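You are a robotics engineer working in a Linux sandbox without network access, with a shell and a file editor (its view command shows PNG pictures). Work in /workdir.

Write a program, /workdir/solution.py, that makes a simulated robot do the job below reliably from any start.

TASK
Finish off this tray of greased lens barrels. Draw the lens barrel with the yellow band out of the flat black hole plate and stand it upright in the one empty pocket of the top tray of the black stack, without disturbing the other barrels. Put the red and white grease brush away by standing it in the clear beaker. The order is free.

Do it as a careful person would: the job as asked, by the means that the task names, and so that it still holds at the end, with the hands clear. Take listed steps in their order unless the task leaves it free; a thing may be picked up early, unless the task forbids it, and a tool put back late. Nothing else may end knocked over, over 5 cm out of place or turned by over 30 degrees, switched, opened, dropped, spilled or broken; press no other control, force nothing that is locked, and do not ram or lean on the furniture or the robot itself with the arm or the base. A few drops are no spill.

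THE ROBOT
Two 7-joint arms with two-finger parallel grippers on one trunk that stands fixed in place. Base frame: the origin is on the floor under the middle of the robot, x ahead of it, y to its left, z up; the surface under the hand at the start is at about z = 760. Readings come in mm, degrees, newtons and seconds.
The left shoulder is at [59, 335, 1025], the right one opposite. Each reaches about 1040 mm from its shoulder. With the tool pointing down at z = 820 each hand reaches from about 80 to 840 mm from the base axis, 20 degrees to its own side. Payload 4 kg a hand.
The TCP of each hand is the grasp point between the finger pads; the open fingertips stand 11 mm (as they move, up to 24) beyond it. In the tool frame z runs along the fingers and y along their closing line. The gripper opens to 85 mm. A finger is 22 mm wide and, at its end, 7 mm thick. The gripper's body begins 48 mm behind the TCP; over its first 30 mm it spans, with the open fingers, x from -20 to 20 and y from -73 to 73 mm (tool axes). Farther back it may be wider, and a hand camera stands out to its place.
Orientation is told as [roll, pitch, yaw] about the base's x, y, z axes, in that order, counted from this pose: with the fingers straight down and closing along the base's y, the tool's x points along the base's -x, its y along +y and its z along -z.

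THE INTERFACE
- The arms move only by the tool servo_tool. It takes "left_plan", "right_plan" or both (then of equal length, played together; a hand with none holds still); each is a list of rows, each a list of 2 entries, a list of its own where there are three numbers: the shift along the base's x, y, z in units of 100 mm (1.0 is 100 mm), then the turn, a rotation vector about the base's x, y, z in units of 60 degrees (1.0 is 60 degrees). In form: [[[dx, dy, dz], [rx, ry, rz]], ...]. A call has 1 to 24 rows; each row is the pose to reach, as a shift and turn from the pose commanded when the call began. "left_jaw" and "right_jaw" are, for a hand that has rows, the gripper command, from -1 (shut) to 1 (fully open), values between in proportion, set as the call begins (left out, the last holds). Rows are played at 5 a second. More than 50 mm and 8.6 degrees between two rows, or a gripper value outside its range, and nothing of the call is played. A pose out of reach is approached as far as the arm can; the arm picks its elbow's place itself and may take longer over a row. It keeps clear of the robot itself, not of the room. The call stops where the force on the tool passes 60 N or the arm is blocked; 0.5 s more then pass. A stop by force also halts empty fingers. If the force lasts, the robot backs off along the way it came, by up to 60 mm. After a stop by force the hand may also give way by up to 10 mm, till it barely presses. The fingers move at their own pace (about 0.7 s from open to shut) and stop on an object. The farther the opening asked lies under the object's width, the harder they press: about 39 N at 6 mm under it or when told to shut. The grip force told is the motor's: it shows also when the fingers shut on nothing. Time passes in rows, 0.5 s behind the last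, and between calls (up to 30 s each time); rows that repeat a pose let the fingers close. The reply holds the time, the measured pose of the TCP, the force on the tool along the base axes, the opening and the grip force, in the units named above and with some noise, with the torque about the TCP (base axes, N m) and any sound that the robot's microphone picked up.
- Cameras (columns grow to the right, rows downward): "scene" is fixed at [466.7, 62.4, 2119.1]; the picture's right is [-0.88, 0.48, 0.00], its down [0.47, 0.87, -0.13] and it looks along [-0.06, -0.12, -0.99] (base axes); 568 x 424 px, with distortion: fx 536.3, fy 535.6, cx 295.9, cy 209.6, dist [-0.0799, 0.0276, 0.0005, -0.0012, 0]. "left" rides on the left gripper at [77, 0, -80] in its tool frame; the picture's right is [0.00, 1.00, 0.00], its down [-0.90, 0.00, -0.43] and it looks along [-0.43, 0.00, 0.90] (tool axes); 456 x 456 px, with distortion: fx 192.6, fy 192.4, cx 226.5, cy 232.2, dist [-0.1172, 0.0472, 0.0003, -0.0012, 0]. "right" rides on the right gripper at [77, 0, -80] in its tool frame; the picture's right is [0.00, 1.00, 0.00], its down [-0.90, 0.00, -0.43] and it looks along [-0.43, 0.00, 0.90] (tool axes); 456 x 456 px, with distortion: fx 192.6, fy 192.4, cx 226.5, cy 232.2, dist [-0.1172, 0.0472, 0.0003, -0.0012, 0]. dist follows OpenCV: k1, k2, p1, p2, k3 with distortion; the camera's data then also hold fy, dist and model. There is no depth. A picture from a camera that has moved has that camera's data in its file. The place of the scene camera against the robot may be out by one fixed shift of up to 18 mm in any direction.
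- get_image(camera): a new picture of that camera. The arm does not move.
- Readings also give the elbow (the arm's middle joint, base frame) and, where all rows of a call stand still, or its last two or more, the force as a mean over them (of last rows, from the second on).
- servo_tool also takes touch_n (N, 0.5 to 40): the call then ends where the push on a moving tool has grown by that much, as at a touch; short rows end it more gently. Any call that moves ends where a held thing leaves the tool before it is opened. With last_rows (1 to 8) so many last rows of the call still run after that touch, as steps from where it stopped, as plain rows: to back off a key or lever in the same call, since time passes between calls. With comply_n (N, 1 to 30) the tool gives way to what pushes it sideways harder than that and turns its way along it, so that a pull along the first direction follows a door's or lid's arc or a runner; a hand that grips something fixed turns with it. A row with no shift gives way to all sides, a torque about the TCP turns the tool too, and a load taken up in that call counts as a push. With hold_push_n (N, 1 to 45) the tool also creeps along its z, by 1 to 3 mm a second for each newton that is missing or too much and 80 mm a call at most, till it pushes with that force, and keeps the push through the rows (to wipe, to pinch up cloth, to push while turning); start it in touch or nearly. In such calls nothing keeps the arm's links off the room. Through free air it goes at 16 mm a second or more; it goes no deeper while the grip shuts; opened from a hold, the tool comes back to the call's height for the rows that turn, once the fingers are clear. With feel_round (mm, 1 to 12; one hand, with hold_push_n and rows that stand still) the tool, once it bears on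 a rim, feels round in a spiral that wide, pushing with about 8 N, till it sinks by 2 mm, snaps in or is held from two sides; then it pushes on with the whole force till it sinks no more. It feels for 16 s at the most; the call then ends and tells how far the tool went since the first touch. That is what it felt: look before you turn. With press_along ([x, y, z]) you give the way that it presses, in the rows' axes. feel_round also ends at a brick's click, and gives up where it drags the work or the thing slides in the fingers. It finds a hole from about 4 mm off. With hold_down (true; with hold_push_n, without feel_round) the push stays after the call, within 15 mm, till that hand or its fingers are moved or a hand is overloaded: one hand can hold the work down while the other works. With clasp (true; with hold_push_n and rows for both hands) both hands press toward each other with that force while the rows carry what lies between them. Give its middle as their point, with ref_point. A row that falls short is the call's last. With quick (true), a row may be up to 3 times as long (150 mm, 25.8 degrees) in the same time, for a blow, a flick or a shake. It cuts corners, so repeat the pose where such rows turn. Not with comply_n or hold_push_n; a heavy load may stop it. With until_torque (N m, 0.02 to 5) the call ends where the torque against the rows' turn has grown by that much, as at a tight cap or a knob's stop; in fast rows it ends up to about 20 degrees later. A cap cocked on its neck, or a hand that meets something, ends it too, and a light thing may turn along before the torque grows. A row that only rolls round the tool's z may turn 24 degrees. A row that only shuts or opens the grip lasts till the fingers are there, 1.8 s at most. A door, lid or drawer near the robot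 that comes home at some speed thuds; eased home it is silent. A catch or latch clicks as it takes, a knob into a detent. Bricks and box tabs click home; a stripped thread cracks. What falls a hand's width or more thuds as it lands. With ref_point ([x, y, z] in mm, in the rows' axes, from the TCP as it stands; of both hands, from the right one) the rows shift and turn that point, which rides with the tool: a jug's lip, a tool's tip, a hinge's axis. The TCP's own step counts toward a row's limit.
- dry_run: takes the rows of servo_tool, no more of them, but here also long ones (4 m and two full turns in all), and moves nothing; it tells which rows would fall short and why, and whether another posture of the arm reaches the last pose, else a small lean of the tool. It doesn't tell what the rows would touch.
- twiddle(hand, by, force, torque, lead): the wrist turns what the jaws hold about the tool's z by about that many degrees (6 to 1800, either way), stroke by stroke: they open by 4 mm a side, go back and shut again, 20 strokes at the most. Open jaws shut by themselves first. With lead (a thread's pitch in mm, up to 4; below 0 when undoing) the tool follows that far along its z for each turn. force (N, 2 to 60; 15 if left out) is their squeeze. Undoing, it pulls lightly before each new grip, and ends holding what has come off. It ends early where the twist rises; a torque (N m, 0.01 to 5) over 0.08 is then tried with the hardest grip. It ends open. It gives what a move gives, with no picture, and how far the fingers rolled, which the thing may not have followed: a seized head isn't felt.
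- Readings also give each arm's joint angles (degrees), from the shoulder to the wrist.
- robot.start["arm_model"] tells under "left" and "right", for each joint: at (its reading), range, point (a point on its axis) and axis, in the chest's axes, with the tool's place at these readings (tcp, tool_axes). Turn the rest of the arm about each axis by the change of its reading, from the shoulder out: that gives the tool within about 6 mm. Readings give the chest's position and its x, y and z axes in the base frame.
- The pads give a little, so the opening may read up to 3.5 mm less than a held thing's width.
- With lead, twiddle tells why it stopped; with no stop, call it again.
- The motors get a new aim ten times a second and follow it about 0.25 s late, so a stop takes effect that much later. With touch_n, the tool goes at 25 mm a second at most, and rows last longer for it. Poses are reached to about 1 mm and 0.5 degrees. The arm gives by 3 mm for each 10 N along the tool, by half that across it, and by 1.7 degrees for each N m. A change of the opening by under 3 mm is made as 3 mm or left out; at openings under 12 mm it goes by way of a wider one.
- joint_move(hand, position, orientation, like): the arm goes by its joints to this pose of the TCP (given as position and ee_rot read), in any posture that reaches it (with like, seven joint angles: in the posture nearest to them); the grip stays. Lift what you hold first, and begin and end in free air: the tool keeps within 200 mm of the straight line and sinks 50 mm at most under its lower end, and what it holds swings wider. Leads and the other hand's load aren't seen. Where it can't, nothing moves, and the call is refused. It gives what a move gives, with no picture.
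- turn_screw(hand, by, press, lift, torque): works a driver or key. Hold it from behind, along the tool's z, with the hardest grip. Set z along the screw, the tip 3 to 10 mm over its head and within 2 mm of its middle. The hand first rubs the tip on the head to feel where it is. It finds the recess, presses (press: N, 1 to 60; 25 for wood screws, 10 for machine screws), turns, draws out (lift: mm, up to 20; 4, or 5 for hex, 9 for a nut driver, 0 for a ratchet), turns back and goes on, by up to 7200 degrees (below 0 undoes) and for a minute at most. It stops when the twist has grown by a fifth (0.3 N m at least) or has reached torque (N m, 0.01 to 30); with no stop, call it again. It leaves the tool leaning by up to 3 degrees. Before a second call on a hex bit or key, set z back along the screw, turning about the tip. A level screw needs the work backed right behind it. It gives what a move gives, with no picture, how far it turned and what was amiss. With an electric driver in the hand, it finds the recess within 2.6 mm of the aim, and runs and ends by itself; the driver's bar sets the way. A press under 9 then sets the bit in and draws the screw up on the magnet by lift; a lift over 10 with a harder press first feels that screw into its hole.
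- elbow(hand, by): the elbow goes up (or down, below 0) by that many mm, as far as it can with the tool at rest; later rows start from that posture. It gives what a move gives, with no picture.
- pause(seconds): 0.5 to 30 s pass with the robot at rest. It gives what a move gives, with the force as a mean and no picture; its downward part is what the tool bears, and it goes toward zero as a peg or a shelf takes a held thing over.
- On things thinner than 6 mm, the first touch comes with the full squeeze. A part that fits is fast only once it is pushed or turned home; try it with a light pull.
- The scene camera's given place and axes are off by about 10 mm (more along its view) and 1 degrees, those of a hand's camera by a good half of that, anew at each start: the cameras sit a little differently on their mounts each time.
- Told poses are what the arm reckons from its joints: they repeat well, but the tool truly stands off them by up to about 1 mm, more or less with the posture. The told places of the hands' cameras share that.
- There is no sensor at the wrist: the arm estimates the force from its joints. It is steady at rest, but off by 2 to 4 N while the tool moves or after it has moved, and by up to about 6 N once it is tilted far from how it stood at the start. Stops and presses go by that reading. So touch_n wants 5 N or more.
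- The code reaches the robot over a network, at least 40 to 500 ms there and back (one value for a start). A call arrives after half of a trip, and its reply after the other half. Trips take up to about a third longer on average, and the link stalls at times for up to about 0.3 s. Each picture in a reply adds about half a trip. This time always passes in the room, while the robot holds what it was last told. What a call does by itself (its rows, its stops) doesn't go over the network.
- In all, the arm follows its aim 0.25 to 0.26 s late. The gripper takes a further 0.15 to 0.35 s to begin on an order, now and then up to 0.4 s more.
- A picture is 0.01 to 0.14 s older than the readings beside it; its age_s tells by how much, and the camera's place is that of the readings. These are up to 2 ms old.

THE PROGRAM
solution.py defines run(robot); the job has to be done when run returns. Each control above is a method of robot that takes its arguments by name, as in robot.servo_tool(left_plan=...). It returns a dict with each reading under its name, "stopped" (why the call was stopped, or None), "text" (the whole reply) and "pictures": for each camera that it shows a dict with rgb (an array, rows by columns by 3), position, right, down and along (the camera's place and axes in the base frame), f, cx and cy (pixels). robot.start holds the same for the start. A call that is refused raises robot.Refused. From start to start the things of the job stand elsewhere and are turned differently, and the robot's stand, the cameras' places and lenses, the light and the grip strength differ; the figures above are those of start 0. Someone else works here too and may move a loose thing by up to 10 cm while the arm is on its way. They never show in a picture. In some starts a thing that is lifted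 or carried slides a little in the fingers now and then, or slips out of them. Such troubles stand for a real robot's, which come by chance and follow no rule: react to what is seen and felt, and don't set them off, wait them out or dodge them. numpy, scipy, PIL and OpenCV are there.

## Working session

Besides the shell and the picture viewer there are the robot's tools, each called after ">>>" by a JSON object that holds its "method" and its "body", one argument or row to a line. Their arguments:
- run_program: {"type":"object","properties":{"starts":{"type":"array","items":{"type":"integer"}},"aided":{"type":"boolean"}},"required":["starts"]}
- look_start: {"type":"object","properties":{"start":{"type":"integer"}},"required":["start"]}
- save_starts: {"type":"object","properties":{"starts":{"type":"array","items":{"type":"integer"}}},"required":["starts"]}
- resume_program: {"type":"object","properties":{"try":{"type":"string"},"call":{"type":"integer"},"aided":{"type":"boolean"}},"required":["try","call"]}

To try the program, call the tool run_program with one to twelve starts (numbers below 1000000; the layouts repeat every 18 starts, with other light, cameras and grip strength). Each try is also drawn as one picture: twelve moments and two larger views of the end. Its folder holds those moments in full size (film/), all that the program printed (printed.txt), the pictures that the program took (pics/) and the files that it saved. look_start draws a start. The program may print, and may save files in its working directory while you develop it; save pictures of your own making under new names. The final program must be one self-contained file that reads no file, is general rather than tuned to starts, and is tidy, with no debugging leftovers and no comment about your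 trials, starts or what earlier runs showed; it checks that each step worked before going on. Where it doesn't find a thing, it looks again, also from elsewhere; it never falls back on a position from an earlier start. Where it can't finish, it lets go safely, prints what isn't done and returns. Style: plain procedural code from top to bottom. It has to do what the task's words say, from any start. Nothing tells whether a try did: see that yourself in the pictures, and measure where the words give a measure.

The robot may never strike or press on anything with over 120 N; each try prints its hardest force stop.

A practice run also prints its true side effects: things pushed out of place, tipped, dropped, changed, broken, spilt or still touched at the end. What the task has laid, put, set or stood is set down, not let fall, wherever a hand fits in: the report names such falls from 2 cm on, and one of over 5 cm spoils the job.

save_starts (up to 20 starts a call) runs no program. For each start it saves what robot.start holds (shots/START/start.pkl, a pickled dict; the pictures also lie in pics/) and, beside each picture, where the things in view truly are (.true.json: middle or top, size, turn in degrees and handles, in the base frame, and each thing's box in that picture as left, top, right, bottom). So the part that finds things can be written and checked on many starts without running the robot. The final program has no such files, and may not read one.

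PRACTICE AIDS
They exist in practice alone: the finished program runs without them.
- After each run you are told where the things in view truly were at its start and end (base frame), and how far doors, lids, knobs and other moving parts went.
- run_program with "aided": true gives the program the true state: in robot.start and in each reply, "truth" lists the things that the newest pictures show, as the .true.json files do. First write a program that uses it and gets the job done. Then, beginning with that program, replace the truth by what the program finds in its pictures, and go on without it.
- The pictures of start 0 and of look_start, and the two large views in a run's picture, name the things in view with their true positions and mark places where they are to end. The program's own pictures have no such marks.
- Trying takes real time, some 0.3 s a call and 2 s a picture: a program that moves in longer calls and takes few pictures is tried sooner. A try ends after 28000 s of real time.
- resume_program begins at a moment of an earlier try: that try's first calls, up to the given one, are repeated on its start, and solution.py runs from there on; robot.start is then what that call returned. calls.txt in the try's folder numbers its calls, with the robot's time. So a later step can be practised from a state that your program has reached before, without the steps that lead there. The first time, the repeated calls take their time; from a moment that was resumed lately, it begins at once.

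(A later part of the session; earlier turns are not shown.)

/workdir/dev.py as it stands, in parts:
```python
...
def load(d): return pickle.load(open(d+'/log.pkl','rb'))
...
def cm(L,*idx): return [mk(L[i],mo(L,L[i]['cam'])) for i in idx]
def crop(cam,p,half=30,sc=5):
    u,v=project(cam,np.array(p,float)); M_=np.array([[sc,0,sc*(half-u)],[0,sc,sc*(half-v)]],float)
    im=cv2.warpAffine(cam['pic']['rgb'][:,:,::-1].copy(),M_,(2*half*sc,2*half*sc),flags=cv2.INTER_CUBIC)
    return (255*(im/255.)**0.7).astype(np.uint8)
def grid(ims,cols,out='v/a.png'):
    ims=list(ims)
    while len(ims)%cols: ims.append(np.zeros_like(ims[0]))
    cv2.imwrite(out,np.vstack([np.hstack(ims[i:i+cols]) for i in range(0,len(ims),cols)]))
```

>>> {"method": "run_program", "body": {
  "starts": [1202,1206,1201,1211,1212,1213,1214,1215,1216,1217],
  "aided": true
}}

```text
start 1202: the program ran to its end; ended at 114 s after 76 calls; force stops 0; side effects: none; picture: runs/034_start1202/film.png
truly, at the start (base frame, mm): sample lens barrel middle [434.0, 94.0, 790.0], turned -90.0 degrees; front right pocket top [438.0, 217.0, 854.0], turned -77.0 degrees; grease brush middle [384.0, -161.0, 764.0], turned 65.0 degrees; beaker top [751.0, -130.0, 764.0], turned -52.0 degrees; lens barrel middle [483.0, 228.0, 872.0], turned -90.0 degrees; lens barrel middle [428.0, 261.0, 872.0], turned -90.0 degrees; lens barrel middle [473.0, 272.0, 872.0], turned -90.0 degrees; lens barrel middle [528.0, 238.0, 872.0], turned -90.0 degrees; lens barrel middle [418.0, 305.0, 872.0], turned -90.0 degrees; lens barrel middle [518.0, 282.0, 872.0], turned -90.0 degrees; lens barrel middle [463.0, 315.0, 872.0], turned -90.0 degrees; greased lens barrel middle [572.0, 248.0, 872.0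], turned -137.0 degrees; top blister tray middle [512.0, 303.0, 862.0], turned -77.0 degrees; lens barrel middle [508.0, 326.0, 872.0], turned -90.0 degrees; greased lens barrel middle [562.0, 292.0, 872.0], turned -8.0 degrees; lens barrel middle [408.0, 349.0, 872.0], turned -90.0 degrees
truly, at the end (base frame, mm): sample lens barrel middle [439.0, 215.0, 872.0], turned -93.0 degrees; front right pocket top [438.0, 217.0, 854.0], turned -77.0 degrees; grease brush middle [384.0, -161.0, 764.0], turned 65.0 degrees; beaker top [751.0, -130.0, 764.0], turned -52.0 degrees; lens barrel middle [453.0, 359.0, 872.0], turned -90.0 degrees; lens barrel middle [498.0, 370.0, 872.0], turned -90.0 degrees; lens barrel middle [408.0, 349.0, 872.0], turned -90.0 degrees; lens barrel middle [463.0, 315.0, 872.0], turned -90.0 degrees; greased lens barrel middle [542.0, 380.0, 872.0], turned -136.0 degrees; lens barrel middle [508.0, 326.0, 872.0], turned -90.0 degrees; lens barrel middle [418.0, 305.0, 872.0], turned -90.0 degrees; greased lens barrel middle [552.0, 336.0, 872.0], turned -128.0 degrees; lens barrel middle [473.0, 272.0, 872.0], turned -90.0 degrees; top blister tray middle [512.0, 303.0, 862.0], turned -77.0 degrees; lens barrel middle [518.0, 282.0, 872.0], turned -90.0 degrees; greased lens barrel middle [587.0, 390.0, 872.0], turned 155.0 degrees
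36 true [434.  94. 790.] 0 err [-0. -0.  0.] tilt 2 ([45.0, 0.0], None, 0, [438.0, 218.0, 872.0], 45, 40.0, 940)
49 drop at [438. 218. 940.] -> [445. 160. 790.] -78.0 0
49 ['carry_barrel'] emulated: the held thing left the tool
74 true [445. 160. 790.] 0 err [-0. -0.  0.] tilt 1 ([90.0, -5.0], None, -5, [439.0, 218.0, 872.0], 75, 40.0, 940)
t 114 pics 27 takes 2/0 pokes 1

start 1206: the program ran to its end; ended at 119 s after 76 calls; force stops 0; side effects: none; picture: runs/034_start1206/film.png
truly, at the start (base frame, mm): sample lens barrel middle [434.0, 44.0, 790.0], turned -90.0 degrees; front right pocket top [438.0, 167.0, 854.0], turned -77.0 degrees; grease brush middle [384.0, -211.0, 764.0], turned 65.0 degrees; beaker top [700.0, -170.0, 764.0], turned -90.0 degrees; black mesh dust cover middle [412.0, -371.0, 794.0], its own corners [[347.0, -328.0, 762.0], [308.0, -426.0, 763.0], [506.0, -470.0, 765.0], [504.0, -278.0, 762.0]], 65% lying open; lens barrel middle [428.0, 211.0, 872.0], turned -90.0 degrees; lens barrel middle [418.0, 255.0, 872.0], turned -90.0 degrees; lens barrel middle [483.0, 178.0, 872.0], turned -90.0 degrees; lens barrel middle [473.0, 222.0, 872.0], turned -90.0 degrees; lens barrel middle [408.0, 299.0, 872.0], turned -90.0 degrees; lens barrel middle [463.0, 265.0, 872.0], turned -90.0 degrees; grease dish middle [477.0, -186.0, 773.0], turned -90.0 degrees; white wrapping paper middle [497.0, -180.0, 768.0], its own corners [[460.0, -48.0, 788.0], [362.0, -227.0, 760.0], [532.0, -310.0, 772.0], [625.0, -141.0, 781.0]], 96% lying open; lens barrel middle [528.0, 188.0, 872.0], turned -90.0 degrees; lens barrel middle [518.0, 232.0, 872.0], turned -90.0 degrees; lens barrel middle [453.0, 309.0, 872.0], turned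 -90.0 degrees
truly, at the end (base frame, mm): sample lens barrel middle [438.0, 167.0, 872.0], turned -96.0 degrees; front right pocket top [438.0, 167.0, 854.0], turned -77.0 degrees; grease brush middle [384.0, -211.0, 764.0], turned 65.0 degrees; beaker top [700.0, -170.0, 764.0], turned -90.0 degrees; lens barrel middle [453.0, 309.0, 872.0], turned -90.0 degrees; lens barrel middle [498.0, 320.0, 872.0], turned -90.0 degrees; lens barrel middle [408.0, 299.0, 872.0], turned -90.0 degrees; greased lens barrel middle [542.0, 330.0, 872.0], turned -136.0 degrees; lens barrel middle [463.0, 265.0, 872.0], turned -90.0 degrees; lens barrel middle [508.0, 276.0, 872.0], turned -90.0 degrees; lens barrel middle [418.0, 255.0, 872.0], turned -90.0 degrees; greased lens barrel middle [587.0, 340.0, 872.0], turned 155.0 degrees; greased lens barrel middle [552.0, 286.0, 872.0], turned -128.0 degrees; top blister tray middle [512.0, 253.0, 862.0], turned -77.0 degrees; lens barrel middle [473.0, 222.0, 872.0], turned -90.0 degrees; greased lens barrel middle [597.0, 296.0, 872.0], turned -67.0 degrees
38 true [434.  44. 790.] 0 err [0. 1. 1.] tilt 3 ([45.0, 0.0], None, 0, [439.0, 169.0, 872.0], 45, 40.0, 940)
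52 drop at [438. 169. 940.] -> [515. 135. 790.] -96.0 0
52 ['carry_barrel'] emulated: the held thing left the tool
76 true [515. 135. 790.] 0 err [1. 0. 1.] tilt 3 ([105.0, -15.0], None, -15, [439.0, 169.0, 872.0], 105, 40.0, 940)
t 118 pics 27 takes 2/0 pokes 1

start 1201: the program ran to its end; ended at 290 s after 181 calls; force stops 0; side effects: none; picture: runs/034_start1201/film.png
truly, at the start (base frame, mm): sample lens barrel middle [534.0, -6.0, 790.0], turned -90.0 degrees; front right pocket top [538.0, 117.0, 854.0], turned -77.0 degrees; grease brush middle [484.0, -261.0, 764.0], turned 65.0 degrees; beaker top [800.0, -220.0, 764.0], turned -90.0 degrees; lens barrel middle [528.0, 161.0, 872.0], turned -90.0 degrees; lens barrel middle [518.0, 205.0, 872.0], turned -90.0 degrees; lens barrel middle [508.0, 249.0, 872.0], turned -90.0 degrees; lens barrel middle [573.0, 172.0, 872.0], turned -90.0 degrees; lens barrel middle [583.0, 128.0, 872.0], turned -90.0 degrees; lens barrel middle [563.0, 215.0, 872.0], turned -90.0 degrees; lens barrel middle [553.0, 259.0, 872.0], turned -90.0 degrees; lens barrel middle [618.0, 182.0, 872.0], turned -90.0 degrees; lens barrel middle [628.0, 138.0, 872.0], turned -90.0 degrees; lens barrel middle [608.0, 226.0, 872.0], turned -90.0 degrees; top blister tray middle [612.0, 203.0, 862.0], turned -77.0 degrees; lens barrel middle [598.0, 270.0, 872.0], turned -90.0 degrees
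truly, at the end (base frame, mm): sample lens barrel middle [529.0, 160.0, 872.0], turned -107.0 degrees; front right pocket top [529.0, 161.0, 854.0], turned -85.0 degrees; grease brush middle [484.0, -261.0, 764.0], turned 65.0 degrees; beaker top [800.0, -220.0, 764.0], turned -90.0 degrees; lens barrel middle [517.0, 294.0, 872.0], turned -98.0 degrees; lens barrel middle [563.0, 298.0, 872.0], turned -98.0 degrees; lens barrel middle [521.0, 249.0, 872.0], turned -97.0 degrees; lens barrel middle [609.0, 301.0, 872.0], turned -99.0 degrees; lens barrel middle [566.0, 253.0, 872.0], turned -97.0 degrees; lens barrel middle [525.0, 204.0, 872.0], turned -97.0 degrees; black mesh dust cover middle [512.0, -421.0, 794.0], its own corners [[447.0, -378.0, 762.0], [408.0, -476.0, 763.0], [606.0, -520.0, 765.0], [604.0, -328.0, 762.0]], 65% lying open; lens barrel middle [612.0, 257.0, 872.0], turned -97.0 degrees; greased lens barrel middle [654.0, 306.0, 872.0], turned -144.0 degrees; lens barrel middle [571.0, 208.0, 872.0], turned -97.0 degrees; top blister tray middle [615.0, 236.0, 862.0], turned -85.0 degrees; greased lens barrel middle [658.0, 261.0, 872.0], turned -136.0 degrees
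42 true [534.  -6. 790.] 0 err [-1. -1. -0.] tilt 6 ([45.0, 0.0], None, 0, [538.0, 117.0, 872.0], 45, 40.0, 940)
57 drop at [536.  76. 940.] -> [504.  -1. 786.] -95.0 99
57 ['carry_barrel'] emulated: the held thing left the tool
85 true [504.  -1. 786.] 99 err [-2. -1. -0.] tilt 90 ([-1.0, 5.0], 90, 5, [454.0, -50.0, 784.0], 135, 40.0, 842)
138 true [453. -47. 784.] 90 err [-0. -2. -0.] tilt 90 ([135.0, 5.0], 90, 5, [437.0, -1.0, 784.0], 120, 40.0, 840)
182 true [416.  17. 784.] 90 err [-2. -1. -1.] tilt 90 ([105.0, -25.0], 0, 65, [446.0, -48.0, 790.0], 150, 40.0, 854)
242 true [448. -49. 790.] 0 err [-1. -1. -1.] tilt 1 ([45.0, 0.0], None, 0, [529.0, 158.0, 872.0], 45, 40.0, 940)
t 290 pics 54 takes 5/0 pokes 5

start 1211: the program ran to its end; ended at 254 s after 160 calls; force stops 0; side effects: none; picture: runs/034_start1211/film.png
truly, at the start (base frame, mm): sample lens barrel middle [584.0, 94.0, 790.0], turned -90.0 degrees; front right pocket top [588.0, 217.0, 854.0], turned -77.0 degrees; grease brush middle [534.0, -161.0, 764.0], turned 65.0 degrees; beaker top [850.0, -120.0, 764.0], turned -90.0 degrees; lens barrel middle [578.0, 261.0, 872.0], turned -90.0 degrees; lens barrel middle [568.0, 305.0, 872.0], turned -90.0 degrees; lens barrel middle [633.0, 228.0, 872.0], turned -90.0 degrees; lens barrel middle [558.0, 349.0, 872.0], turned -90.0 degrees; lens barrel middle [623.0, 272.0, 872.0], turned -90.0 degrees; lens barrel middle [613.0, 316.0, 872.0], turned -90.0 degrees; lens barrel middle [534.0, 128.0, 790.0], turned -150.0 degrees; lens barrel middle [603.0, 359.0, 872.0], turned -90.0 degrees; lens barrel middle [678.0, 238.0, 872.0], turned -90.0 degrees; lens barrel middle [668.0, 282.0, 872.0], turned -90.0 degrees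; lens barrel middle [658.0, 326.0, 872.0], turned -90.0 degrees; top blister tray middle [662.0, 304.0, 862.0], turned -77.0 degrees
truly, at the end (base frame, mm): sample lens barrel middle [588.0, 219.0, 872.0], turned 67.0 degrees; front right pocket top [588.0, 217.0, 854.0], turned -77.0 degrees; grease brush middle [534.0, -161.0, 764.0], turned 65.0 degrees; beaker top [850.0, -120.0, 764.0], turned -90.0 degrees; lens barrel middle [558.0, 349.0, 872.0], turned -90.0 degrees; lens barrel middle [568.0, 305.0, 872.0], turned -90.0 degrees; lens barrel middle [603.0, 359.0, 872.0], turned -90.0 degrees; lens barrel middle [613.0, 315.0, 872.0], turned -90.0 degrees; lens barrel middle [578.0, 261.0, 872.0], turned -90.0 degrees; lens barrel middle [648.0, 370.0, 872.0], turned -90.0 degrees; clear tray cover middle [569.0, -559.0, 858.0], turned -100.0 degrees; lens barrel middle [623.0, 272.0, 872.0], turned -90.0 degrees; clear tray cover middle [569.0, -559.0, 850.0], turned -100.0 degrees; lens barrel middle [658.0, 326.0, 872.0], turned -90.0 degrees; clear tray cover middle [569.0, -559.0, 841.0], turned -100.0 degrees; clear tray cover middle [569.0, -558.0, 833.0], turned -100.0 degrees
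37 true [584.  94. 790.] 0 err [-1.  0.  0.] tilt 4 ([45.0, 0.0], None, 0, [588.0, 218.0, 872.0], 45, 40.0, 940)
53 drop at [585. 136. 940.] -> [513.  30. 790.] -109.0 180
53 ['carry_barrel'] emulated: the held thing left the tool
78 true [513.  30. 790.] 180 err [-2. -0. -4.] tilt 170 ([45.0, -35.0], 90, 55, [495.0, 94.0, 784.0], 120, 40.0, 856)
112 true [513.  30. 790.] 180 err [ 1.  0. -1.] tilt 176 ([45.0, -35.0], 90, 55, [498.0, 78.0, 784.0], 120, 40.0, 859)
161 true [499.  81. 784.] 90 err [ 0. -0. -1.] tilt 90 ([120.0, -25.0], 0, 65, [515.0, 33.0, 790.0], 105, 40.0, 854)
213 true [515.  33. 790.] 0 err [ 0.  1. -0.] tilt 2 ([45.0, 0.0], None, 0, [588.0, 219.0, 872.0], 45, 40.0, 940)
t 254 pics 54 takes 5/0 pokes 3

start 1212: the program ran to its end; ended at 521 s after 253 calls; force stops 0; side effects: none; picture: runs/034_start1212/film.png
truly, at the start (base frame, mm): sample lens barrel middle [484.0, 44.0, 790.0], turned -90.0 degrees; front right pocket top [488.0, 167.0, 854.0], turned -77.0 degrees; grease brush middle [434.0, -211.0, 764.0], turned 65.0 degrees; beaker top [795.0, -164.0, 764.0], turned 173.0 degrees; lens barrel middle [478.0, 211.0, 872.0], turned -90.0 degrees; lens barrel middle [533.0, 178.0, 872.0], turned -90.0 degrees; lens barrel middle [468.0, 255.0, 872.0], turned -90.0 degrees; lens barrel middle [523.0, 222.0, 872.0], turned -90.0 degrees; lens barrel middle [458.0, 299.0, 872.0], turned -90.0 degrees; lens barrel middle [513.0, 265.0, 872.0], turned -90.0 degrees; lens barrel middle [578.0, 188.0, 872.0], turned -90.0 degrees; lens barrel middle [434.0, 78.0, 790.0], turned -150.0 degrees; lens barrel middle [568.0, 232.0, 872.0], turned -90.0 degrees; lens barrel middle [503.0, 309.0, 872.0], turned -90.0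 degrees; lens barrel middle [558.0, 276.0, 872.0], turned -90.0 degrees; top blister tray middle [562.0, 253.0, 862.0], turned -77.0 degrees
truly, at the end (base frame, mm): sample lens barrel middle [452.0, -76.0, 772.0], turned -109.0 degrees; front right pocket top [488.0, 167.0, 854.0], turned -77.0 degrees; grease brush middle [434.0, -211.0, 764.0], turned 65.0 degrees; beaker top [795.0, -164.0, 764.0], turned 173.0 degrees; lens barrel middle [458.0, 299.0, 872.0], turned -90.0 degrees; lens barrel middle [503.0, 309.0, 872.0], turned -90.0 degrees; lens barrel middle [548.0, 320.0, 872.0], turned -90.0 degrees; lens barrel middle [468.0, 255.0, 872.0], turned -90.0 degrees; lens barrel middle [513.0, 265.0, 872.0], turned -90.0 degrees; greased lens barrel middle [592.0, 330.0, 872.0], turned -136.0 degrees; lens barrel middle [558.0, 276.0, 872.0], turned -90.0 degrees; greased lens barrel middle [602.0, 286.0, 872.0], turned -128.0 degrees; lens barrel middle [478.0, 211.0, 872.0], turned -90.0 degrees; lens barrel middle [523.0, 222.0, 872.0], turned -90.0 degrees; greased lens barrel middle [637.0, 340.0, 872.0], turned 154.0 degrees; top blister tray middle [562.0, 253.0, 862.0], turned -77.0 degrees
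truly, parts that move: loupe case lid turns from 0 (shut) to 100 (open) degrees: -0 at the start, -0 to -0 on the way, -0 at the end
45 true [484.  44. 790.] 0 err [-1.  1.  1.] tilt 4 ([45.0, 0.0], None, 0, [487.0, 169.0, 872.0], 60, 40.0, 940)
62 drop at [485.  87. 940.] -> [451. -75. 772.] -105.0 90
62 ['carry_barrel'] emulated: the held thing left the tool
93 true [451. -75. 772.] 90 err [-11.   2.  -1.] tilt 45 ([-27.0, -25.0], None, 20, [487.0, 169.0, 872.0], 105, 40.0, 940)
133 true [451. -75. 772.] 90 err [-4.  2. -1.] tilt 71 ([-10.0, -45.0], None, 26, [487.0, 169.0, 872.0], 105, 40.0, 940)
174 true [451. -75. 772.] 90 err [-1.  1.  1.] tilt 90 ([165.0, 55.0], None, -35, [487.0, 169.0, 872.0], 105, 40.0, 940)
228 true [451. -75. 772.] 90 err [-1.  1. -0.] tilt 90 ([167.0, 55.0], None, -35, [487.0, 169.0, 872.0], 105, 40.0, 940)
289 true [451. -75. 772.] 90 err [-9.  2. -2.] tilt 54 ([3.0, -25.0], None, 29, [487.0, 169.0, 872.0], 105, 40.0, 940)
331 true [451. -75. 772.] 90 err [-19.   3.   3.] tilt 117 ([1.0, 25.0], -90, -2, [416.0, -8.0, 784.0], 105, 40.0, 840)
378 true [452. -76. 772.] 90 err [-1.  1. -0.] tilt 90 ([161.0, 55.0], None, -35, [487.0, 169.0, 872.0], 105, 40.0, 940)
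388 ['take_barrel'] stopped in row 21 (left hand): the arm was blocked; the commanded pose is now th
428 true [452. -76. 772.] 90 err [-6.  2. -1.] tilt 63 ([-11.0, -35.0], None, 28, [487.0, 169.0, 872.0], 105, 40.0, 940)
470 true [452. -76. 772.] 90 err [-0.  1.  0.] tilt 90 ([161.0, 55.0], None, -35, [487.0, 169.0, 872.0], 105, 40.0, 940)
Not done: the barrel with the yellow band is not in the tray; every attempt failed.
514 [] left short
t 521 pics 97 takes 10/0 pokes 0

start 1213: the program ran to its end; ended at 139 s after 76 calls; force stops 0; side effects: none; picture: runs/034_start1213/film.png
truly, at the start (base frame, mm): sample lens barrel middle [534.0, 94.0, 790.0], turned -90.0 degrees; front right pocket top [538.0, 217.0, 854.0], turned -77.0 degrees; grease brush middle [484.0, -161.0, 764.0], turned 65.0 degrees; beaker top [873.0, -122.0, 764.0], turned -147.0 degrees; lens barrel middle [528.0, 261.0, 872.0], turned -90.0 degrees; lens barrel middle [518.0, 305.0, 872.0], turned -90.0 degrees; lens barrel middle [583.0, 228.0, 872.0], turned -90.0 degrees; lens barrel middle [573.0, 272.0, 872.0], turned -90.0 degrees; lens barrel middle [508.0, 349.0, 872.0], turned -90.0 degrees; lens barrel middle [563.0, 315.0, 872.0], turned -90.0 degrees; folded white wipe middle [457.0, -91.0, 765.0], its own corners [[461.0, -29.0, 761.0], [454.0, -29.0, 762.0], [450.0, -31.0, 763.0], [461.0, -33.0, 764.0]], 28% lying open; black mesh dust cover middle [512.0, -321.0, 794.0], its own corners [[447.0, -278.0, 762.0], [408.0, -376.0, 763.0], [606.0, -420.0, 765.0], [604.0, -228.0, 762.0]], 65% lying open; lens barrel middle [553.0, 359.0, 872.0], turned -90.0 degrees; lens barrel middle [628.0, 238.0, 872.0], turned -90.0 degrees; lens barrel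 middle [618.0, 282.0, 872.0], turned -90.0 degrees; lens barrel middle [608.0, 326.0, 872.0], turned -90.0 degrees
truly, at the end (base frame, mm): sample lens barrel middle [539.0, 216.0, 872.0], turned -85.0 degrees; front right pocket top [538.0, 217.0, 854.0], turned -77.0 degrees; grease brush middle [484.0, -161.0, 764.0], turned 65.0 degrees; beaker top [873.0, -122.0, 764.0], turned -147.0 degrees; lens barrel middle [508.0, 349.0, 872.0], turned -90.0 degrees; lens barrel middle [553.0, 359.0, 872.0], turned -90.0 degrees; lens barrel middle [518.0, 305.0, 872.0], turned -90.0 degrees; lens barrel middle [563.0, 315.0, 872.0], turned -90.0 degrees; lens barrel middle [598.0, 370.0, 872.0], turned -90.0 degrees; lens barrel middle [528.0, 261.0, 872.0], turned -90.0 degrees; lens barrel middle [608.0, 326.0, 872.0], turned -90.0 degrees; lens barrel middle [573.0, 272.0, 872.0], turned -90.0 degrees; clear tray cover middle [519.0, -559.0, 858.0], turned -100.0 degrees; greased lens barrel middle [642.0, 380.0, 872.0], turned -136.0 degrees; clear tray cover middle [519.0, -559.0, 850.0], turned -100.0 degrees; top blister tray middle [612.0, 303.0, 862.0], turned -77.0 degrees
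44 true [534.  94. 790.] 0 err [ 0.  0. -1.] tilt 5 ([45.0, 0.0], None, 0, [539.0, 218.0, 872.0], 45, 40.0, 940)
62 drop at [538. 219. 940.] -> [548. 165. 790.] -84.0 0
62 ['carry_barrel'] emulated: the held thing left the tool
90 true [548. 165. 790.] 0 err [ 1.  0. -1.] tilt 2 ([105.0, -5.0], None, -5, [539.0, 218.0, 872.0], 105, 40.0, 940)
t 139 pics 27 takes 2/0 pokes 1

start 1214: the program ran to its end; ended at 114 s after 76 calls; force stops 0; side effects: none; picture: runs/034_start1214/film.png
truly, at the start (base frame, mm): sample lens barrel middle [484.0, 44.0, 790.0], turned -90.0 degrees; front right pocket top [488.0, 167.0, 854.0], turned -77.0 degrees; grease brush middle [434.0, -211.0, 764.0], turned 65.0 degrees; beaker top [750.0, -170.0, 764.0], turned -90.0 degrees; lens barrel middle [478.0, 211.0, 872.0], turned -90.0 degrees; lens barrel middle [533.0, 178.0, 872.0], turned -90.0 degrees; lens barrel middle [468.0, 255.0, 872.0], turned -90.0 degrees; lens barrel middle [523.0, 222.0, 872.0], turned -90.0 degrees; lens barrel middle [513.0, 266.0, 872.0], turned -90.0 degrees; lens barrel middle [458.0, 299.0, 872.0], turned -90.0 degrees; lens barrel middle [578.0, 188.0, 872.0], turned -90.0 degrees; lens barrel middle [568.0, 232.0, 872.0], turned -90.0 degrees; lens barrel middle [503.0, 309.0, 872.0], turned -90.0 degrees; lens barrel middle [558.0, 276.0, 872.0], turned -90.0 degrees; top blister tray middle [562.0, 254.0, 862.0], turned -77.0 degrees; greased lens barrel middle [622.0, 198.0, 872.0], turned -137.0 degrees
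truly, at the end (base frame, mm): sample lens barrel middle [488.0, 168.0, 872.0], turned -108.0 degrees; front right pocket top [488.0, 167.0, 854.0], turned -77.0 degrees; grease brush middle [434.0, -211.0, 764.0], turned 65.0 degrees; beaker top [750.0, -170.0, 764.0], turned -90.0 degrees; lens barrel middle [458.0, 299.0, 872.0], turned -90.0 degrees; lens barrel middle [503.0, 309.0, 872.0], turned -90.0 degrees; lens barrel middle [548.0, 320.0, 872.0], turned -90.0 degrees; lens barrel middle [468.0, 255.0, 872.0], turned -90.0 degrees; lens barrel middle [513.0, 266.0, 872.0], turned -90.0 degrees; greased lens barrel middle [592.0, 330.0, 872.0], turned -136.0 degrees; lens barrel middle [558.0, 276.0, 872.0], turned -90.0 degrees; lens barrel middle [478.0, 211.0, 872.0], turned -90.0 degrees; greased lens barrel middle [602.0, 286.0, 872.0], turned -128.0 degrees; lens barrel middle [523.0, 222.0, 872.0], turned -90.0 degrees; greased lens barrel middle [637.0, 340.0, 872.0], turned 155.0 degrees; top blister tray middle [562.0, 254.0, 862.0], turned -77.0 degrees
35 true [484.  44. 790.] 0 err [-1.  0.  0.] tilt 7 ([45.0, 0.0], None, 0, [488.0, 168.0, 872.0], 45, 40.0, 940)
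50 drop at [488. 168. 941.] -> [479. 117. 790.] -108.0 0
50 ['carry_barrel'] emulated: the held thing left the tool
73 true [479. 117. 790.] 0 err [0. 0. 1.] tilt 1 ([105.0, -15.0], None, -15, [488.0, 168.0, 872.0], 105, 40.0, 940)
t 114 pics 27 takes 2/0 pokes 1

start 1215: the program ran to its end; ended at 84 s after 55 calls; force stops 0; side effects: none; picture: runs/034_start1215/film.png
truly, at the start (base frame, mm): sample lens barrel middle [484.0, -6.0, 790.0], turned -90.0 degrees; front right pocket top [488.0, 117.0, 854.0], turned -77.0 degrees; grease brush middle [434.0, -261.0, 764.0], turned 65.0 degrees; beaker top [750.0, -220.0, 764.0], turned -90.0 degrees; lens barrel middle [478.0, 161.0, 872.0], turned -90.0 degrees; lens barrel middle [468.0, 205.0, 872.0], turned -90.0 degrees; lens barrel middle [533.0, 128.0, 872.0], turned -90.0 degrees; lens barrel middle [523.0, 172.0, 872.0], turned -90.0 degrees; lens barrel middle [458.0, 249.0, 872.0], turned -90.0 degrees; lens barrel middle [513.0, 215.0, 872.0], turned -90.0 degrees; lens barrel middle [503.0, 259.0, 872.0], turned -90.0 degrees; lens barrel middle [578.0, 138.0, 872.0], turned -90.0 degrees; lens barrel middle [568.0, 182.0, 872.0], turned -90.0 degrees; lens barrel middle [558.0, 226.0, 872.0], turned -90.0 degrees; top blister tray middle [562.0, 203.0, 862.0], turned -77.0 degrees; lens barrel middle [434.0, 28.0, 790.0], turned -150.0 degrees
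truly, at the end (base frame, mm): sample lens barrel middle [564.0, -9.0, 787.0], turned -12.0 degrees; front right pocket top [488.0, 117.0, 854.0], turned -77.0 degrees; grease brush middle [434.0, -261.0, 764.0], turned 65.0 degrees; beaker top [750.0, -220.0, 764.0], turned -90.0 degrees; lens barrel middle [503.0, 259.0, 872.0], turned -90.0 degrees; lens barrel middle [458.0, 249.0, 872.0], turned -90.0 degrees; lens barrel middle [548.0, 270.0, 872.0], turned -90.0 degrees; greased lens barrel middle [592.0, 280.0, 872.0], turned -136.0 degrees; lens barrel middle [513.0, 215.0, 872.0], turned -90.0 degrees; lens barrel middle [468.0, 205.0, 872.0], turned -90.0 degrees; lens barrel middle [558.0, 226.0, 872.0], turned -90.0 degrees; black mesh dust cover middle [462.0, -421.0, 794.0], its own corners [[397.0, -378.0, 762.0], [358.0, -476.0, 763.0], [556.0, -520.0, 765.0], [554.0, -328.0, 762.0]], 65% lying open; greased lens barrel middle [637.0, 290.0, 872.0], turned 154.0 degrees; greased lens barrel middle [602.0, 236.0, 872.0], turned -128.0 degrees; top blister tray middle [562.0, 203.0, 862.0], turned -77.0 degrees; lens barrel middle [523.0, 172.0, 872.0], turned -90.0 degrees
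truly, parts that move: loupe case lid turns from 0 (shut) to 100 (open) degrees: -0 at the start, -0 to -0 on the way, -0 at the end
39 true [484.  -6. 790.] 0 err [-1. -0.  0.] tilt 7 ([45.0, 0.0], None, 0, [488.0, 117.0, 872.0], 60, 40.0, 940)
53 drop at [486.  34. 939.] -> [564.  -9. 787.] -12.0 85
53 ['carry_barrel'] emulated: the held thing left the tool
80 true [564.  -9. 787.] 85 err [-1. -1.  3.] tilt 90 None
Not done: the barrel with the yellow band is not in the tray; the hand has no room to take it.
t 84 pics 21 takes 1/0 pokes 0

start 1216: the program ran to its end; ended at 301 s after 216 calls; force stops 0; side effects: none; picture: runs/034_start1216/film.png
truly, at the start (base frame, mm): sample lens barrel middle [484.0, 44.0, 790.0], turned -90.0 degrees; front right pocket top [488.0, 167.0, 854.0], turned -77.0 degrees; grease brush middle [434.0, -211.0, 764.0], turned 65.0 degrees; beaker top [750.0, -170.0, 764.0], turned -90.0 degrees; lens barrel middle [478.0, 211.0, 872.0], turned -90.0 degrees; lens barrel middle [468.0, 255.0, 872.0], turned -90.0 degrees; lens barrel middle [533.0, 178.0, 872.0], turned -90.0 degrees; lens barrel middle [523.0, 222.0, 872.0], turned -90.0 degrees; lens barrel middle [513.0, 266.0, 872.0], turned -90.0 degrees; lens barrel middle [458.0, 299.0, 872.0], turned -90.0 degrees; lens barrel middle [578.0, 188.0, 872.0], turned -90.0 degrees; lens barrel middle [568.0, 232.0, 872.0], turned -90.0 degrees; lens barrel middle [503.0, 309.0, 872.0], turned -90.0 degrees; lens barrel middle [558.0, 276.0, 872.0], turned -90.0 degrees; top blister tray middle [562.0, 254.0, 862.0], turned -77.0 degrees; greased lens barrel middle [622.0, 198.0, 872.0], turned -137.0 degrees
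truly, at the end (base frame, mm): sample lens barrel middle [489.0, 167.0, 872.0], turned 167.0 degrees; front right pocket top [488.0, 167.0, 854.0], turned -77.0 degrees; grease brush middle [434.0, -211.0, 764.0], turned 65.0 degrees; beaker top [750.0, -170.0, 764.0], turned -90.0 degrees; lens barrel middle [458.0, 299.0, 872.0], turned -90.0 degrees; lens barrel middle [503.0, 309.0, 872.0], turned -90.0 degrees; lens barrel middle [548.0, 320.0, 872.0], turned -90.0 degrees; lens barrel middle [468.0, 255.0, 872.0], turned -90.0 degrees; lens barrel middle [513.0, 265.0, 872.0], turned -90.0 degrees; greased lens barrel middle [592.0, 330.0, 872.0], turned -136.0 degrees; lens barrel middle [558.0, 276.0, 872.0], turned -90.0 degrees; greased lens barrel middle [602.0, 286.0, 872.0], turned -128.0 degrees; lens barrel middle [478.0, 211.0, 872.0], turned -90.0 degrees; lens barrel middle [523.0, 222.0, 872.0], turned -90.0 degrees; greased lens barrel middle [637.0, 340.0, 872.0], turned 155.0 degrees; top blister tray middle [562.0, 254.0, 862.0], turned -77.0 degrees
38 true [484.  44. 790.] 0 err [ 0. -0.  1.] tilt 6 ([45.0, 0.0], None, 0, [489.0, 168.0, 872.0], 45, 40.0, 940)
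52 drop at [486.  86. 939.] -> [455. 118. 790.] -128.0 180
52 ['carry_barrel'] emulated: the held thing left the tool
76 true [455. 118. 790.] 180 err [ 2.  1. -1.] tilt 179 ([45.0, -45.0], 90, 45, [409.0, 7.0, 784.0], 150, 40.0, 858)
97 ['lower_barrel'] left short
129 true [408.   7. 784.] 90 err [ 2. -1.  0.] tilt 90 ([150.0, -25.0], 0, 65, [394.0, 54.0, 790.0], 105, 40.0, 854)
167 true [371.  98. 784.] 90 err [ 1. -0. -0.] tilt 90 ([142.0, 5.0], 90, 5, [404.0, 2.0, 784.0], 135, 40.0, 840)
215 true [404.   2. 784.] 90 err [ 0. -1.  0.] tilt 90 ([136.0, -25.0], 0, 65, [388.0, 65.0, 790.0], 105, 40.0, 854)
265 true [390.  61. 790.] 0 err [ 0. -1.  1.] tilt 1 ([45.0, 0.0], None, 0, [489.0, 168.0, 872.0], 45, 40.0, 940)
t 301 pics 63 takes 6/0 pokes 4

start 1217: the program ran to its end; ended at 123 s after 76 calls; force stops 0; side effects: none; picture: runs/034_start1217/film.png
truly, at the start (base frame, mm): sample lens barrel middle [534.0, 94.0, 790.0], turned -90.0 degrees; front right pocket top [538.0, 217.0, 854.0], turned -77.0 degrees; grease brush middle [484.0, -161.0, 764.0], turned 65.0 degrees; beaker top [800.0, -120.0, 764.0], turned -90.0 degrees; lens barrel middle [528.0, 261.0, 872.0], turned -90.0 degrees; lens barrel middle [518.0, 305.0, 872.0], turned -90.0 degrees; lens barrel middle [583.0, 228.0, 872.0], turned -90.0 degrees; lens barrel middle [573.0, 272.0, 872.0], turned -90.0 degrees; lens barrel middle [508.0, 349.0, 872.0], turned -90.0 degrees; lens barrel middle [563.0, 315.0, 872.0], turned -90.0 degrees; lens barrel middle [553.0, 359.0, 872.0], turned -90.0 degrees; lens barrel middle [628.0, 238.0, 872.0], turned -90.0 degrees; lens barrel middle [618.0, 282.0, 872.0], turned -90.0 degrees; lens barrel middle [608.0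, 326.0, 872.0], turned -90.0 degrees; top blister tray middle [612.0, 303.0, 862.0], turned -77.0 degrees; lens barrel middle [484.0, 128.0, 790.0], turned -150.0 degrees
truly, at the end (base frame, mm): sample lens barrel middle [537.0, 217.0, 872.0], turned -18.0 degrees; front right pocket top [538.0, 217.0, 854.0], turned -77.0 degrees; grease brush middle [484.0, -161.0, 764.0], turned 65.0 degrees; beaker top [800.0, -120.0, 764.0], turned -90.0 degrees; lens barrel middle [508.0, 349.0, 872.0], turned -90.0 degrees; lens barrel middle [553.0, 359.0, 872.0], turned -90.0 degrees; lens barrel middle [518.0, 305.0, 872.0], turned -90.0 degrees; lens barrel middle [563.0, 315.0, 872.0], turned -90.0 degrees; lens barrel middle [598.0, 370.0, 872.0], turned -90.0 degrees; lens barrel middle [528.0, 261.0, 872.0], turned -90.0 degrees; lens barrel middle [608.0, 326.0, 872.0], turned -90.0 degrees; lens barrel middle [573.0, 272.0, 872.0], turned -90.0 degrees; clear tray cover middle [519.0, -559.0, 858.0], turned -100.0 degrees; greased lens barrel middle [642.0, 380.0, 872.0], turned -136.0 degrees; clear tray cover middle [519.0, -559.0, 850.0], turned -100.0 degrees; top blister tray middle [612.0, 303.0, 862.0], turned -77.0 degrees
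37 true [534.  94. 790.] 0 err [-2.  1. -0.] tilt 2 ([45.0, 0.0], None, 0, [537.0, 218.0, 872.0], 60, 40.0, 940)
54 drop at [537. 217. 940.] -> [538. 172. 790.] -18.0 0
54 ['carry_barrel'] emulated: the held thing left the tool
81 true [538. 172. 790.] 0 err [-1.  0. -1.] tilt 1 ([90.0, -15.0], None, -15, [537.0, 218.0, 872.0], 90, 40.0, 940)
t 123 pics 27 takes 2/0 pokes 1
```

```bash
cd /workdir && grep -v "dry " runs/034_start1201/log.txt | awk '$1>=138 && $1<=243' | grep -v "find_rings\|measure_ring" | cut -c1-230 | head -90
```

```text
 138.5    l 7 [ 587.7  179.7 1069.8] [ -0.1 -18.1  41.9] gap 34.0 0.2 F [ 0.6 -0.1  0.1] [ 10  30 -28  69  31  81 100]  
 138.5    pic 29 left seat_barrel
 138.5  = find_tray  {'pocket': [537.87, 116.5, 872.0], 'tops': 'array(19, 3)'} cpu 0.75
 138.5  = plan_barrel  {'cost': 1947.28, 'take': [441.86, -38.14, 798.14, 135.29, 5.0, 0.0], 'axis': [0.71, -0.7, 0.0], 'held': [13.74, 0.0, 15.62], 'opening': 40.0, 'lean': 90, 'pitch': 5.0, 'place': [436.55, -0.73, 784.0], 'yaw'
 138.5 > take_barrel
 148.4    l 18 [438.8 -35.3 840.2] [  0.1   5.1 135.3] gap 40.1 0.0 F [2.2 0.1 1.4] [ 37  39 -11  92  10  44  -7]  
 148.4       T sample lens barrel [431.0, -7.0, 784.0] -163.0 90
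 148.4       T sample lens barrel [416.0, 17.0, 784.0] -165.0 90
 148.4    pic 30 left take_barrel
 148.4  = fit_barrel [[442.09, -39.06, 783.77], [0.71, -0.7, 0.0], -1.48]
 148.4  = shows_barrel False
 148.4  = take_barrel  False cpu 0.04
 148.4 > let_go
 148.4  = let_go  None cpu 0.00
 150.7    l 6 [ 439.2  -35.6 1040.8] [  0.1   5.2 135.3] gap 40.1 0.0 F [ 0.7 -0.4 -0.4] [ 36  27 -14  72   7  76  -4]  
 158.8   J l [ 450.2  399.6 1100.5] [-0.1  0.  50. ] [-16  12  -7  83   1  85 139] 
 162.0    l 12 [413.9 -55.4 979.4] [  0.2 -17.8  10.6] gap 40.1 0.1 F [ 0.1  0.1 -0.3] [ 42  30 -24  86  32  66  94]  
 162.0    pic 31 left seat_barrel
 164.4    l 7 [430.8 -81.  979.4] [ -0.2 -18.1  56. ] gap 40.1 0.2 F [-0.2 -0.3  1.3] [ 51  42 -13  61  25  87  59]  
 164.4    pic 32 left seat_barrel
 167.3    l 9 [461.2  63.  980.7] [-0.4 30.  85.4] gap 40.1 0.0 F [-0.8 -0.3 -0.2] [ -5  25 -28  99 -22  52  87]  
 167.3    pic 33 left seat_barrel
 170.3    l 9 [467.4 -74.2 979.7] [  0.4 -15.2 120.8] gap 40.1 0.1 F [ 0.   0.1 -0.1] [ 48  54   6  36  -2 106  15]  
 170.3    pic 34 left seat_barrel
 170.3  = find_barrel  [[414.48, 15.96, 783.42], [0.26, -0.96, 0.0]] cpu 0.48
 173.4    l 9 [ 593.8  117.8 1048. ] [ -0.1 -13.7 143.2] gap 40.1 0.1 F [-0.8  0.9  0.4] [ 26  54  14  22  -7 118  18]  ['left hand out of reach, approached as far as the arm can: row 6 (row 6: joint 6 at its end (1 is at the shou
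 173.4    pic 35 left seat_barrel
 176.4    l 8 [ 565.9  305.5 1048.5] [ -0.1  30.2 117.1] gap 40.1 0.1 F [-0.4 -0.2  0.7] [-27  22 -18  87 -25  65  83]  
 176.4    pic 36 left seat_barrel
 179.3    l 9 [ 613.7  166.6 1069.5] [  0.2 -18.1  86.9] gap 40.1 0.0 F [-1.1  0.6 -0.4] [ 22  45  -9  38  23 105  69]  
 179.3    pic 37 left seat_barrel
 181.8    l 7 [ 587.1  180.8 1070.2] [ -0.3 -18.4  42.1] gap 40.1 0.1 F [ 0.6 -0.4 -0.3] [ 14  28 -20  69  27  79 103]  
 181.8    pic 38 left seat_barrel
 181.8  = find_tray  {'pocket': [537.95, 116.6, 872.0], 'tops': 'array(19, 3)'} cpu 0.76
 181.8  = plan_barrel  {'cost': 1049.27, 'take': [420.29, -5.37, 799.32, 105.23, -25.0, 0.0], 'axis': [0.26, -0.96, 0.0], 'held': [-13.32, 0.0, 23.76], 'opening': 40.0, 'lean': 0, 'pitch': 65.0, 'place': [446.48, -48.04, 790.0], '
 181.8 > take_barrel
 188.8    l 14 [425.  -22.5 836.3] [  0.2 -24.9 105.3] gap 40.1 0.0 F [-0.9  0.   0.6] [46 56 -8 62 15 86 18]  
 188.8    pic 39 left take_barrel
 188.8  = fit_barrel [[414.17, 17.86, 783.42], [0.26, -0.96, 0.0], 0.93]
 188.8  = shows_barrel True
 192.5    l 13 [420.6  -3.4 799.6] [  0.1 -24.8 105.3] gap 40.1 0.1 F [ 0.6 -0.6  1.1] [46 56 -7 69 16 79 17]  
 194.1    l 1 [420.6  -3.5 799.7] [  0.1 -24.8 105.3] gap 23.6 36.1 F [ 0.7 -0.5  1.2] [46 56 -7 69 16 79 17]  
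 194.1  = take_barrel  True cpu 0.05
 194.1 > carry_barrel
 198.3    l 16 [432.5 -39.9 854.6] [ -0.8  65.  149.2] gap 23.6 37.1 F [-0.1  1.3 -1. ] [ 73  51  16 141 -24 -69 -17]  
 198.3       T sample lens barrel [447.0, -48.0, 834.0] -108.0 1
 198.3 > lower_barrel
 201.7    l 13 [433.1 -40.7 809.9] [  0.6  65.3 151.1] gap 23.6 36.9 F [0.  1.7 2.9] [ 72  60  14 139 -26 -75 -22]  
 201.7       T sample lens barrel [448.0, -49.0, 790.0] -107.0 0
 203.0    l 1 [433.2 -40.6 809. ] [ -0.4  65.  150.1] gap 33.2 0.1 F [ 0.4  1.2 -0.4] [ 72  60  14 139 -26 -74 -21]  
 205.8    l 2 [400.1 -21.1 826.8] [  0.4  64.8 150.2] gap 33.2 0.0 F [-0.1  1.6 -1.6] [ 52  60 -16 145 -33 -92  -1]  
 205.8  = lower_barrel  True cpu 0.01
 205.8  = carry_barrel  True cpu 0.02
 205.8 > let_go
 205.8  = let_go  None cpu 0.00
 208.3    l 6 [400.6 -23.2 869.2] [  0.5  64.8 150.4] gap 33.2 0.0 F [-0.2  2.  -1.6] [  22   79  -68  145  -34 -117   45]  ['left hand out of reach, approached as far as the arm can: row 2 (row 2: joint 4, 6 at its end (1 is at t
 219.3   J l [ 450.2  399.7 1100.1] [-0.3  0.  50. ] [-16  12  -7  84   1  85 139] 
 219.3       T front right pocket [529.0, 162.0, 854.0] -85.0 None
 222.6    l 12 [408.  -55.5 979.8] [  0.3 -17.9  10.6] gap 33.2 0.1 F [1.  2.  0.5] [ 42  29 -25  86  32  66  93]  
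 222.6    pic 40 left seat_barrel
 225.1    l 7 [424.3 -79.6 979.7] [  0.  -17.9  54.9] gap 33.2 0.0 F [ 0.2 -0.1 -0.4] [ 51  41 -14  63  25  86  59]  
 225.1    pic 41 left seat_barrel
 228.0    l 9 [456.1  64.1 980.9] [ 0.  29.7 85.4] gap 33.2 0.0 F [-1.7  0.8 -0.3] [ -4  25 -28  99 -22  52  87]  
 228.0    pic 42 left seat_barrel
 231.0    l 9 [460.4 -73.9 979.3] [ -0.1 -15.1 120.6] gap 33.2 0.0 F [-0.3 -0.4  0.5] [ 49  52   6  39  -1 104  15]  
 231.0    pic 43 left seat_barrel
 231.0  = find_barrel  [[446.76, -49.72, 789.05], [-0.01, -0.02, 1.0]] cpu 0.36
 233.8    l 9 [ 590.2  119.1 1044.3] [  0.3 -14.4 143.1] gap 33.2 0.0 F [-0.8 -0.2 -0.1] [ 24  54   5  23   0 117  16]  ['left hand out of reach, approached as far as the arm can: row 6 (row 6: joint 6 at its end (1 is at the shou
 233.8    pic 44 left seat_barrel
 237.0    l 8 [ 565.7  304.2 1048.6] [ -0.7  29.7 116.9] gap 33.2 0.0 F [ 0.  -0.8  0. ] [-34  24 -29  87 -19  62  78]  
 237.0    pic 45 left seat_barrel
 239.9    l 9 [ 614.2  167.6 1070. ] [  0.4 -17.8  87. ] gap 33.2 0.1 F [-1.   2.  -0.3] [ 20  46 -17  37  28 106  66]  
 239.9    pic 46 left seat_barrel
 242.4    l 7 [ 587.3  180.2 1069.5] [  0.  -18.1  42. ] gap 33.2 0.0 F [ 0.5 -0.1  0.8] [  9  30 -28  69  32  81 100]  
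 242.4    pic 47 left seat_barrel
 242.4  = find_tray  {'pocket': [528.59, 158.48, 872.0], 'tops': 'array(19, 3)'} cpu 0.87
 242.4  = plan_barrel  {'cost': -63.0, 'take': [446.76, -49.72, 815.05, 45.0, 0.0, 0.0], 'axis': [0.0, 0.0, 1.0], 'held': [0.0, 0.0, 26.0], 'opening': 40.0, 'lean': None, 'pitch': 0.0, 'place': [528.59, 158.48, 872.0], 'yaw': 45, 
 242.4 > take_barrel
```

```bash
cd /workdir && grep -v "dry " runs/034_start1212/log.txt | awk '$1>=93 && $1<=390' | grep -A9 "> take_barrel" | grep -v "let_go\|^--" | cut -c1-210 | head -70
```

```text
  93.0 > take_barrel
  99.6    l 15 [411.  -58.3 833.4] [  0.2 -25.2 -27.4] gap 40.0 0.0 F [ 1.3  0.1 -1.7] [ 46  34 -12 113  62  21  96]  
  99.6    pic 21 left take_barrel
  99.6  = fit_barrel [[430.36, -76.46, 770.63], [-0.63, 0.33, 0.71], 0.8]
  99.6  = shows_barrel False
  99.6  = take_barrel  False cpu 0.04
 102.5    l 6 [ 411.7  -58.3 1041. ] [  0.1 -25.2 -27.4] gap 40.0 0.0 F [ 2.3  0.6 -1.5] [ 27  19 -37  95  32  52 131]  
 105.6   J l [ 449.5  401.1 1100.4] [ 0.1  0.1 50.1] [-15  12  -5  83   1  85 139] 
 133.2 > take_barrel
 139.4    l 13 [394.4 -63.3 818.9] [ -0.1 -45.   -9.7] gap 40.0 0.1 F [ 3.2 -1.4 -0.6] [ 57  44 -20 120 101  52  28]  
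 139.4    pic 30 left take_barrel
 139.4  = fit_barrel [[443.56, -71.42, 770.83], [-0.93, 0.16, 0.32], 0.92]
 139.4  = shows_barrel False
 139.4  = take_barrel  False cpu 0.03
 142.2    l 6 [ 394.4  -63.6 1040.4] [ -0.2 -44.8  -9.6] gap 40.0 0.1 F [ 2.9 -0.7 -1.5] [ 49  18 -29 107  64  56  77]  
 146.4   J l [ 449.6  400.4 1100.6] [ 0.   0.1 49.9] [-16  12  -7  83   1  85 139] 
 173.8 > take_barrel
 184.8    l 22 [389.4 -58.6 851.3] [  0.1  55.3 165.5] gap 40.0 0.1 F [ 2.8 -1.7 -0.5] [ 92  44  23 129 -63 -37   1]  
 186.1    l 2 [390.2 -58.3 809. ] [ -0.1  54.8 165.3] gap 40.0 0.1 F [ 6.1 -2.4 -0.5] [ 90  50  20 128 -58 -40  -7]  
 186.1    pic 39 left take_barrel
 186.1  = fit_barrel [[450.12, -72.72, 772.52], [-0.97, 0.25, 0.0], 0.51]
 186.1  = shows_barrel True
 189.6    l 12 [412.6 -63.  793.8] [ -0.1  55.1 165. ] gap 40.0 0.1 F [ 3.4 -3.3 -0.2] [ 86  53  19 126 -53 -41  -9] stopped in row 10 (left hand): the force on the tool changed by as much as was asked; the  
 189.6  = take_barrel  False cpu 0.05
 228.3 > take_barrel
 240.1    l 22 [387.9 -59.9 893.7] [ -0.4  55.  166.8] gap 40.0 0.1 F [ 3.  -2.2 -0.6] [  44   46  -47  125  106   80 -149]  
 241.6    l 3 [390.  -59.2 808.7] [  0.5  54.9 168. ] gap 40.0 0.0 F [ 4.7 -2.6  0.2] [  47   59  -41  125  115   84 -160]  
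 241.6    pic 48 left take_barrel
 241.6  = fit_barrel [[450.31, -72.67, 771.95], [-0.98, 0.22, 0.0], 0.57]
 241.6  = shows_barrel True
 245.2    l 12 [412.8 -65.2 793.3] [ -0.6  55.2 166.7] gap 40.0 0.4 F [ 4.4 -1.8  2. ] [  46   61  -39  122  119   82 -158] stopped in row 10 (left hand): the force on the tool changed by as much as was asked; 
 245.2  = take_barrel  False cpu 0.05
 289.4 > take_barrel
 295.6    l 13 [407.6 -74.2 833.1] [  0.3 -25.1   3. ] gap 40.0 0.0 F [ 2.6 -0.3  0. ] [ 48  41 -21 100  57  46  70]  
 295.6    pic 57 left take_barrel
 295.6  = fit_barrel [[434.93, -80.29, 769.68], [-0.81, -0.04, 0.58], 0.71]
 295.6  = shows_barrel False
 295.6  = take_barrel  False cpu 0.04
 298.3    l 6 [ 407.9  -74.3 1039.6] [  0.1 -25.    3.1] gap 40.0 0.0 F [3.  0.  0.2] [ 42  26 -31  83  40  71  95]  
 301.9   J l [ 450.   400.4 1100.1] [-0.1 -0.1 49.9] [-15  12  -6  84   1  85 139] 
 330.8 > take_barrel
 336.9    l 13 [443.9 -71.7 830.5] [ 0.  25.1  1.6] gap 40.0 0.0 F [ 2.4  1.3 -2.1] [ 26  64 -33  53  11  86 130]  
 336.9    pic 66 left take_barrel
 336.9  = fit_barrel [[432.6, -71.97, 774.98], [0.89, 0.02, -0.45], 0.76]
 336.9  = shows_barrel True
 340.8    l 12 [427.  -72.2 796.6] [ 0.2 24.9  1.7] gap 40.0 1.2 F [2.7 1.3 3.7] [ 26  64 -33  59  11  79 129]  
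 342.6    l 1 [426.1 -71.8 794.4] [ 0.2 24.9  1.6] gap 0.0 34.2 F [ 1.1  0.9 -0.5] [ 26  65 -32  59  11  79 129]  
 342.6       T sample lens barrel [451.0, -77.0, 772.0] -110.0 90
 342.6  = take_barrel  False cpu 0.05
 378.0 > take_barrel
 388.0    l 22 [392.  -56.6 902.2] [ -0.5  55.2 160.8] gap 40.0 0.0 F [ 3.2 -2.6 -2.8] [104  38  43 132 -51 -24  -3] stopped in row 21 (left hand): the arm was blocked; the commanded pose is now the measured 
 388.0  = take_barrel  False cpu 0.01
```

```bash
cd /workdir && cat > t_v1.py <<'E'
from dev import *
ims=[]
L=load('runs/034_start1212')
for i in [13,14,15,16,21,22,23,24,25,30,31,32,33,34,39,48]:
    c=cm(L,i)[0]; ims.append(crop(c,(451,-75,772),40,3))
L=load('runs/034_start1215')
for i in [13,14,15,16]:
    c=cm(L,i)[0]; ims.append(crop(c,(564,-9,787),60,2))
grid(ims,4)
E
python3 t_v1.py
```

```text
(no output)
```

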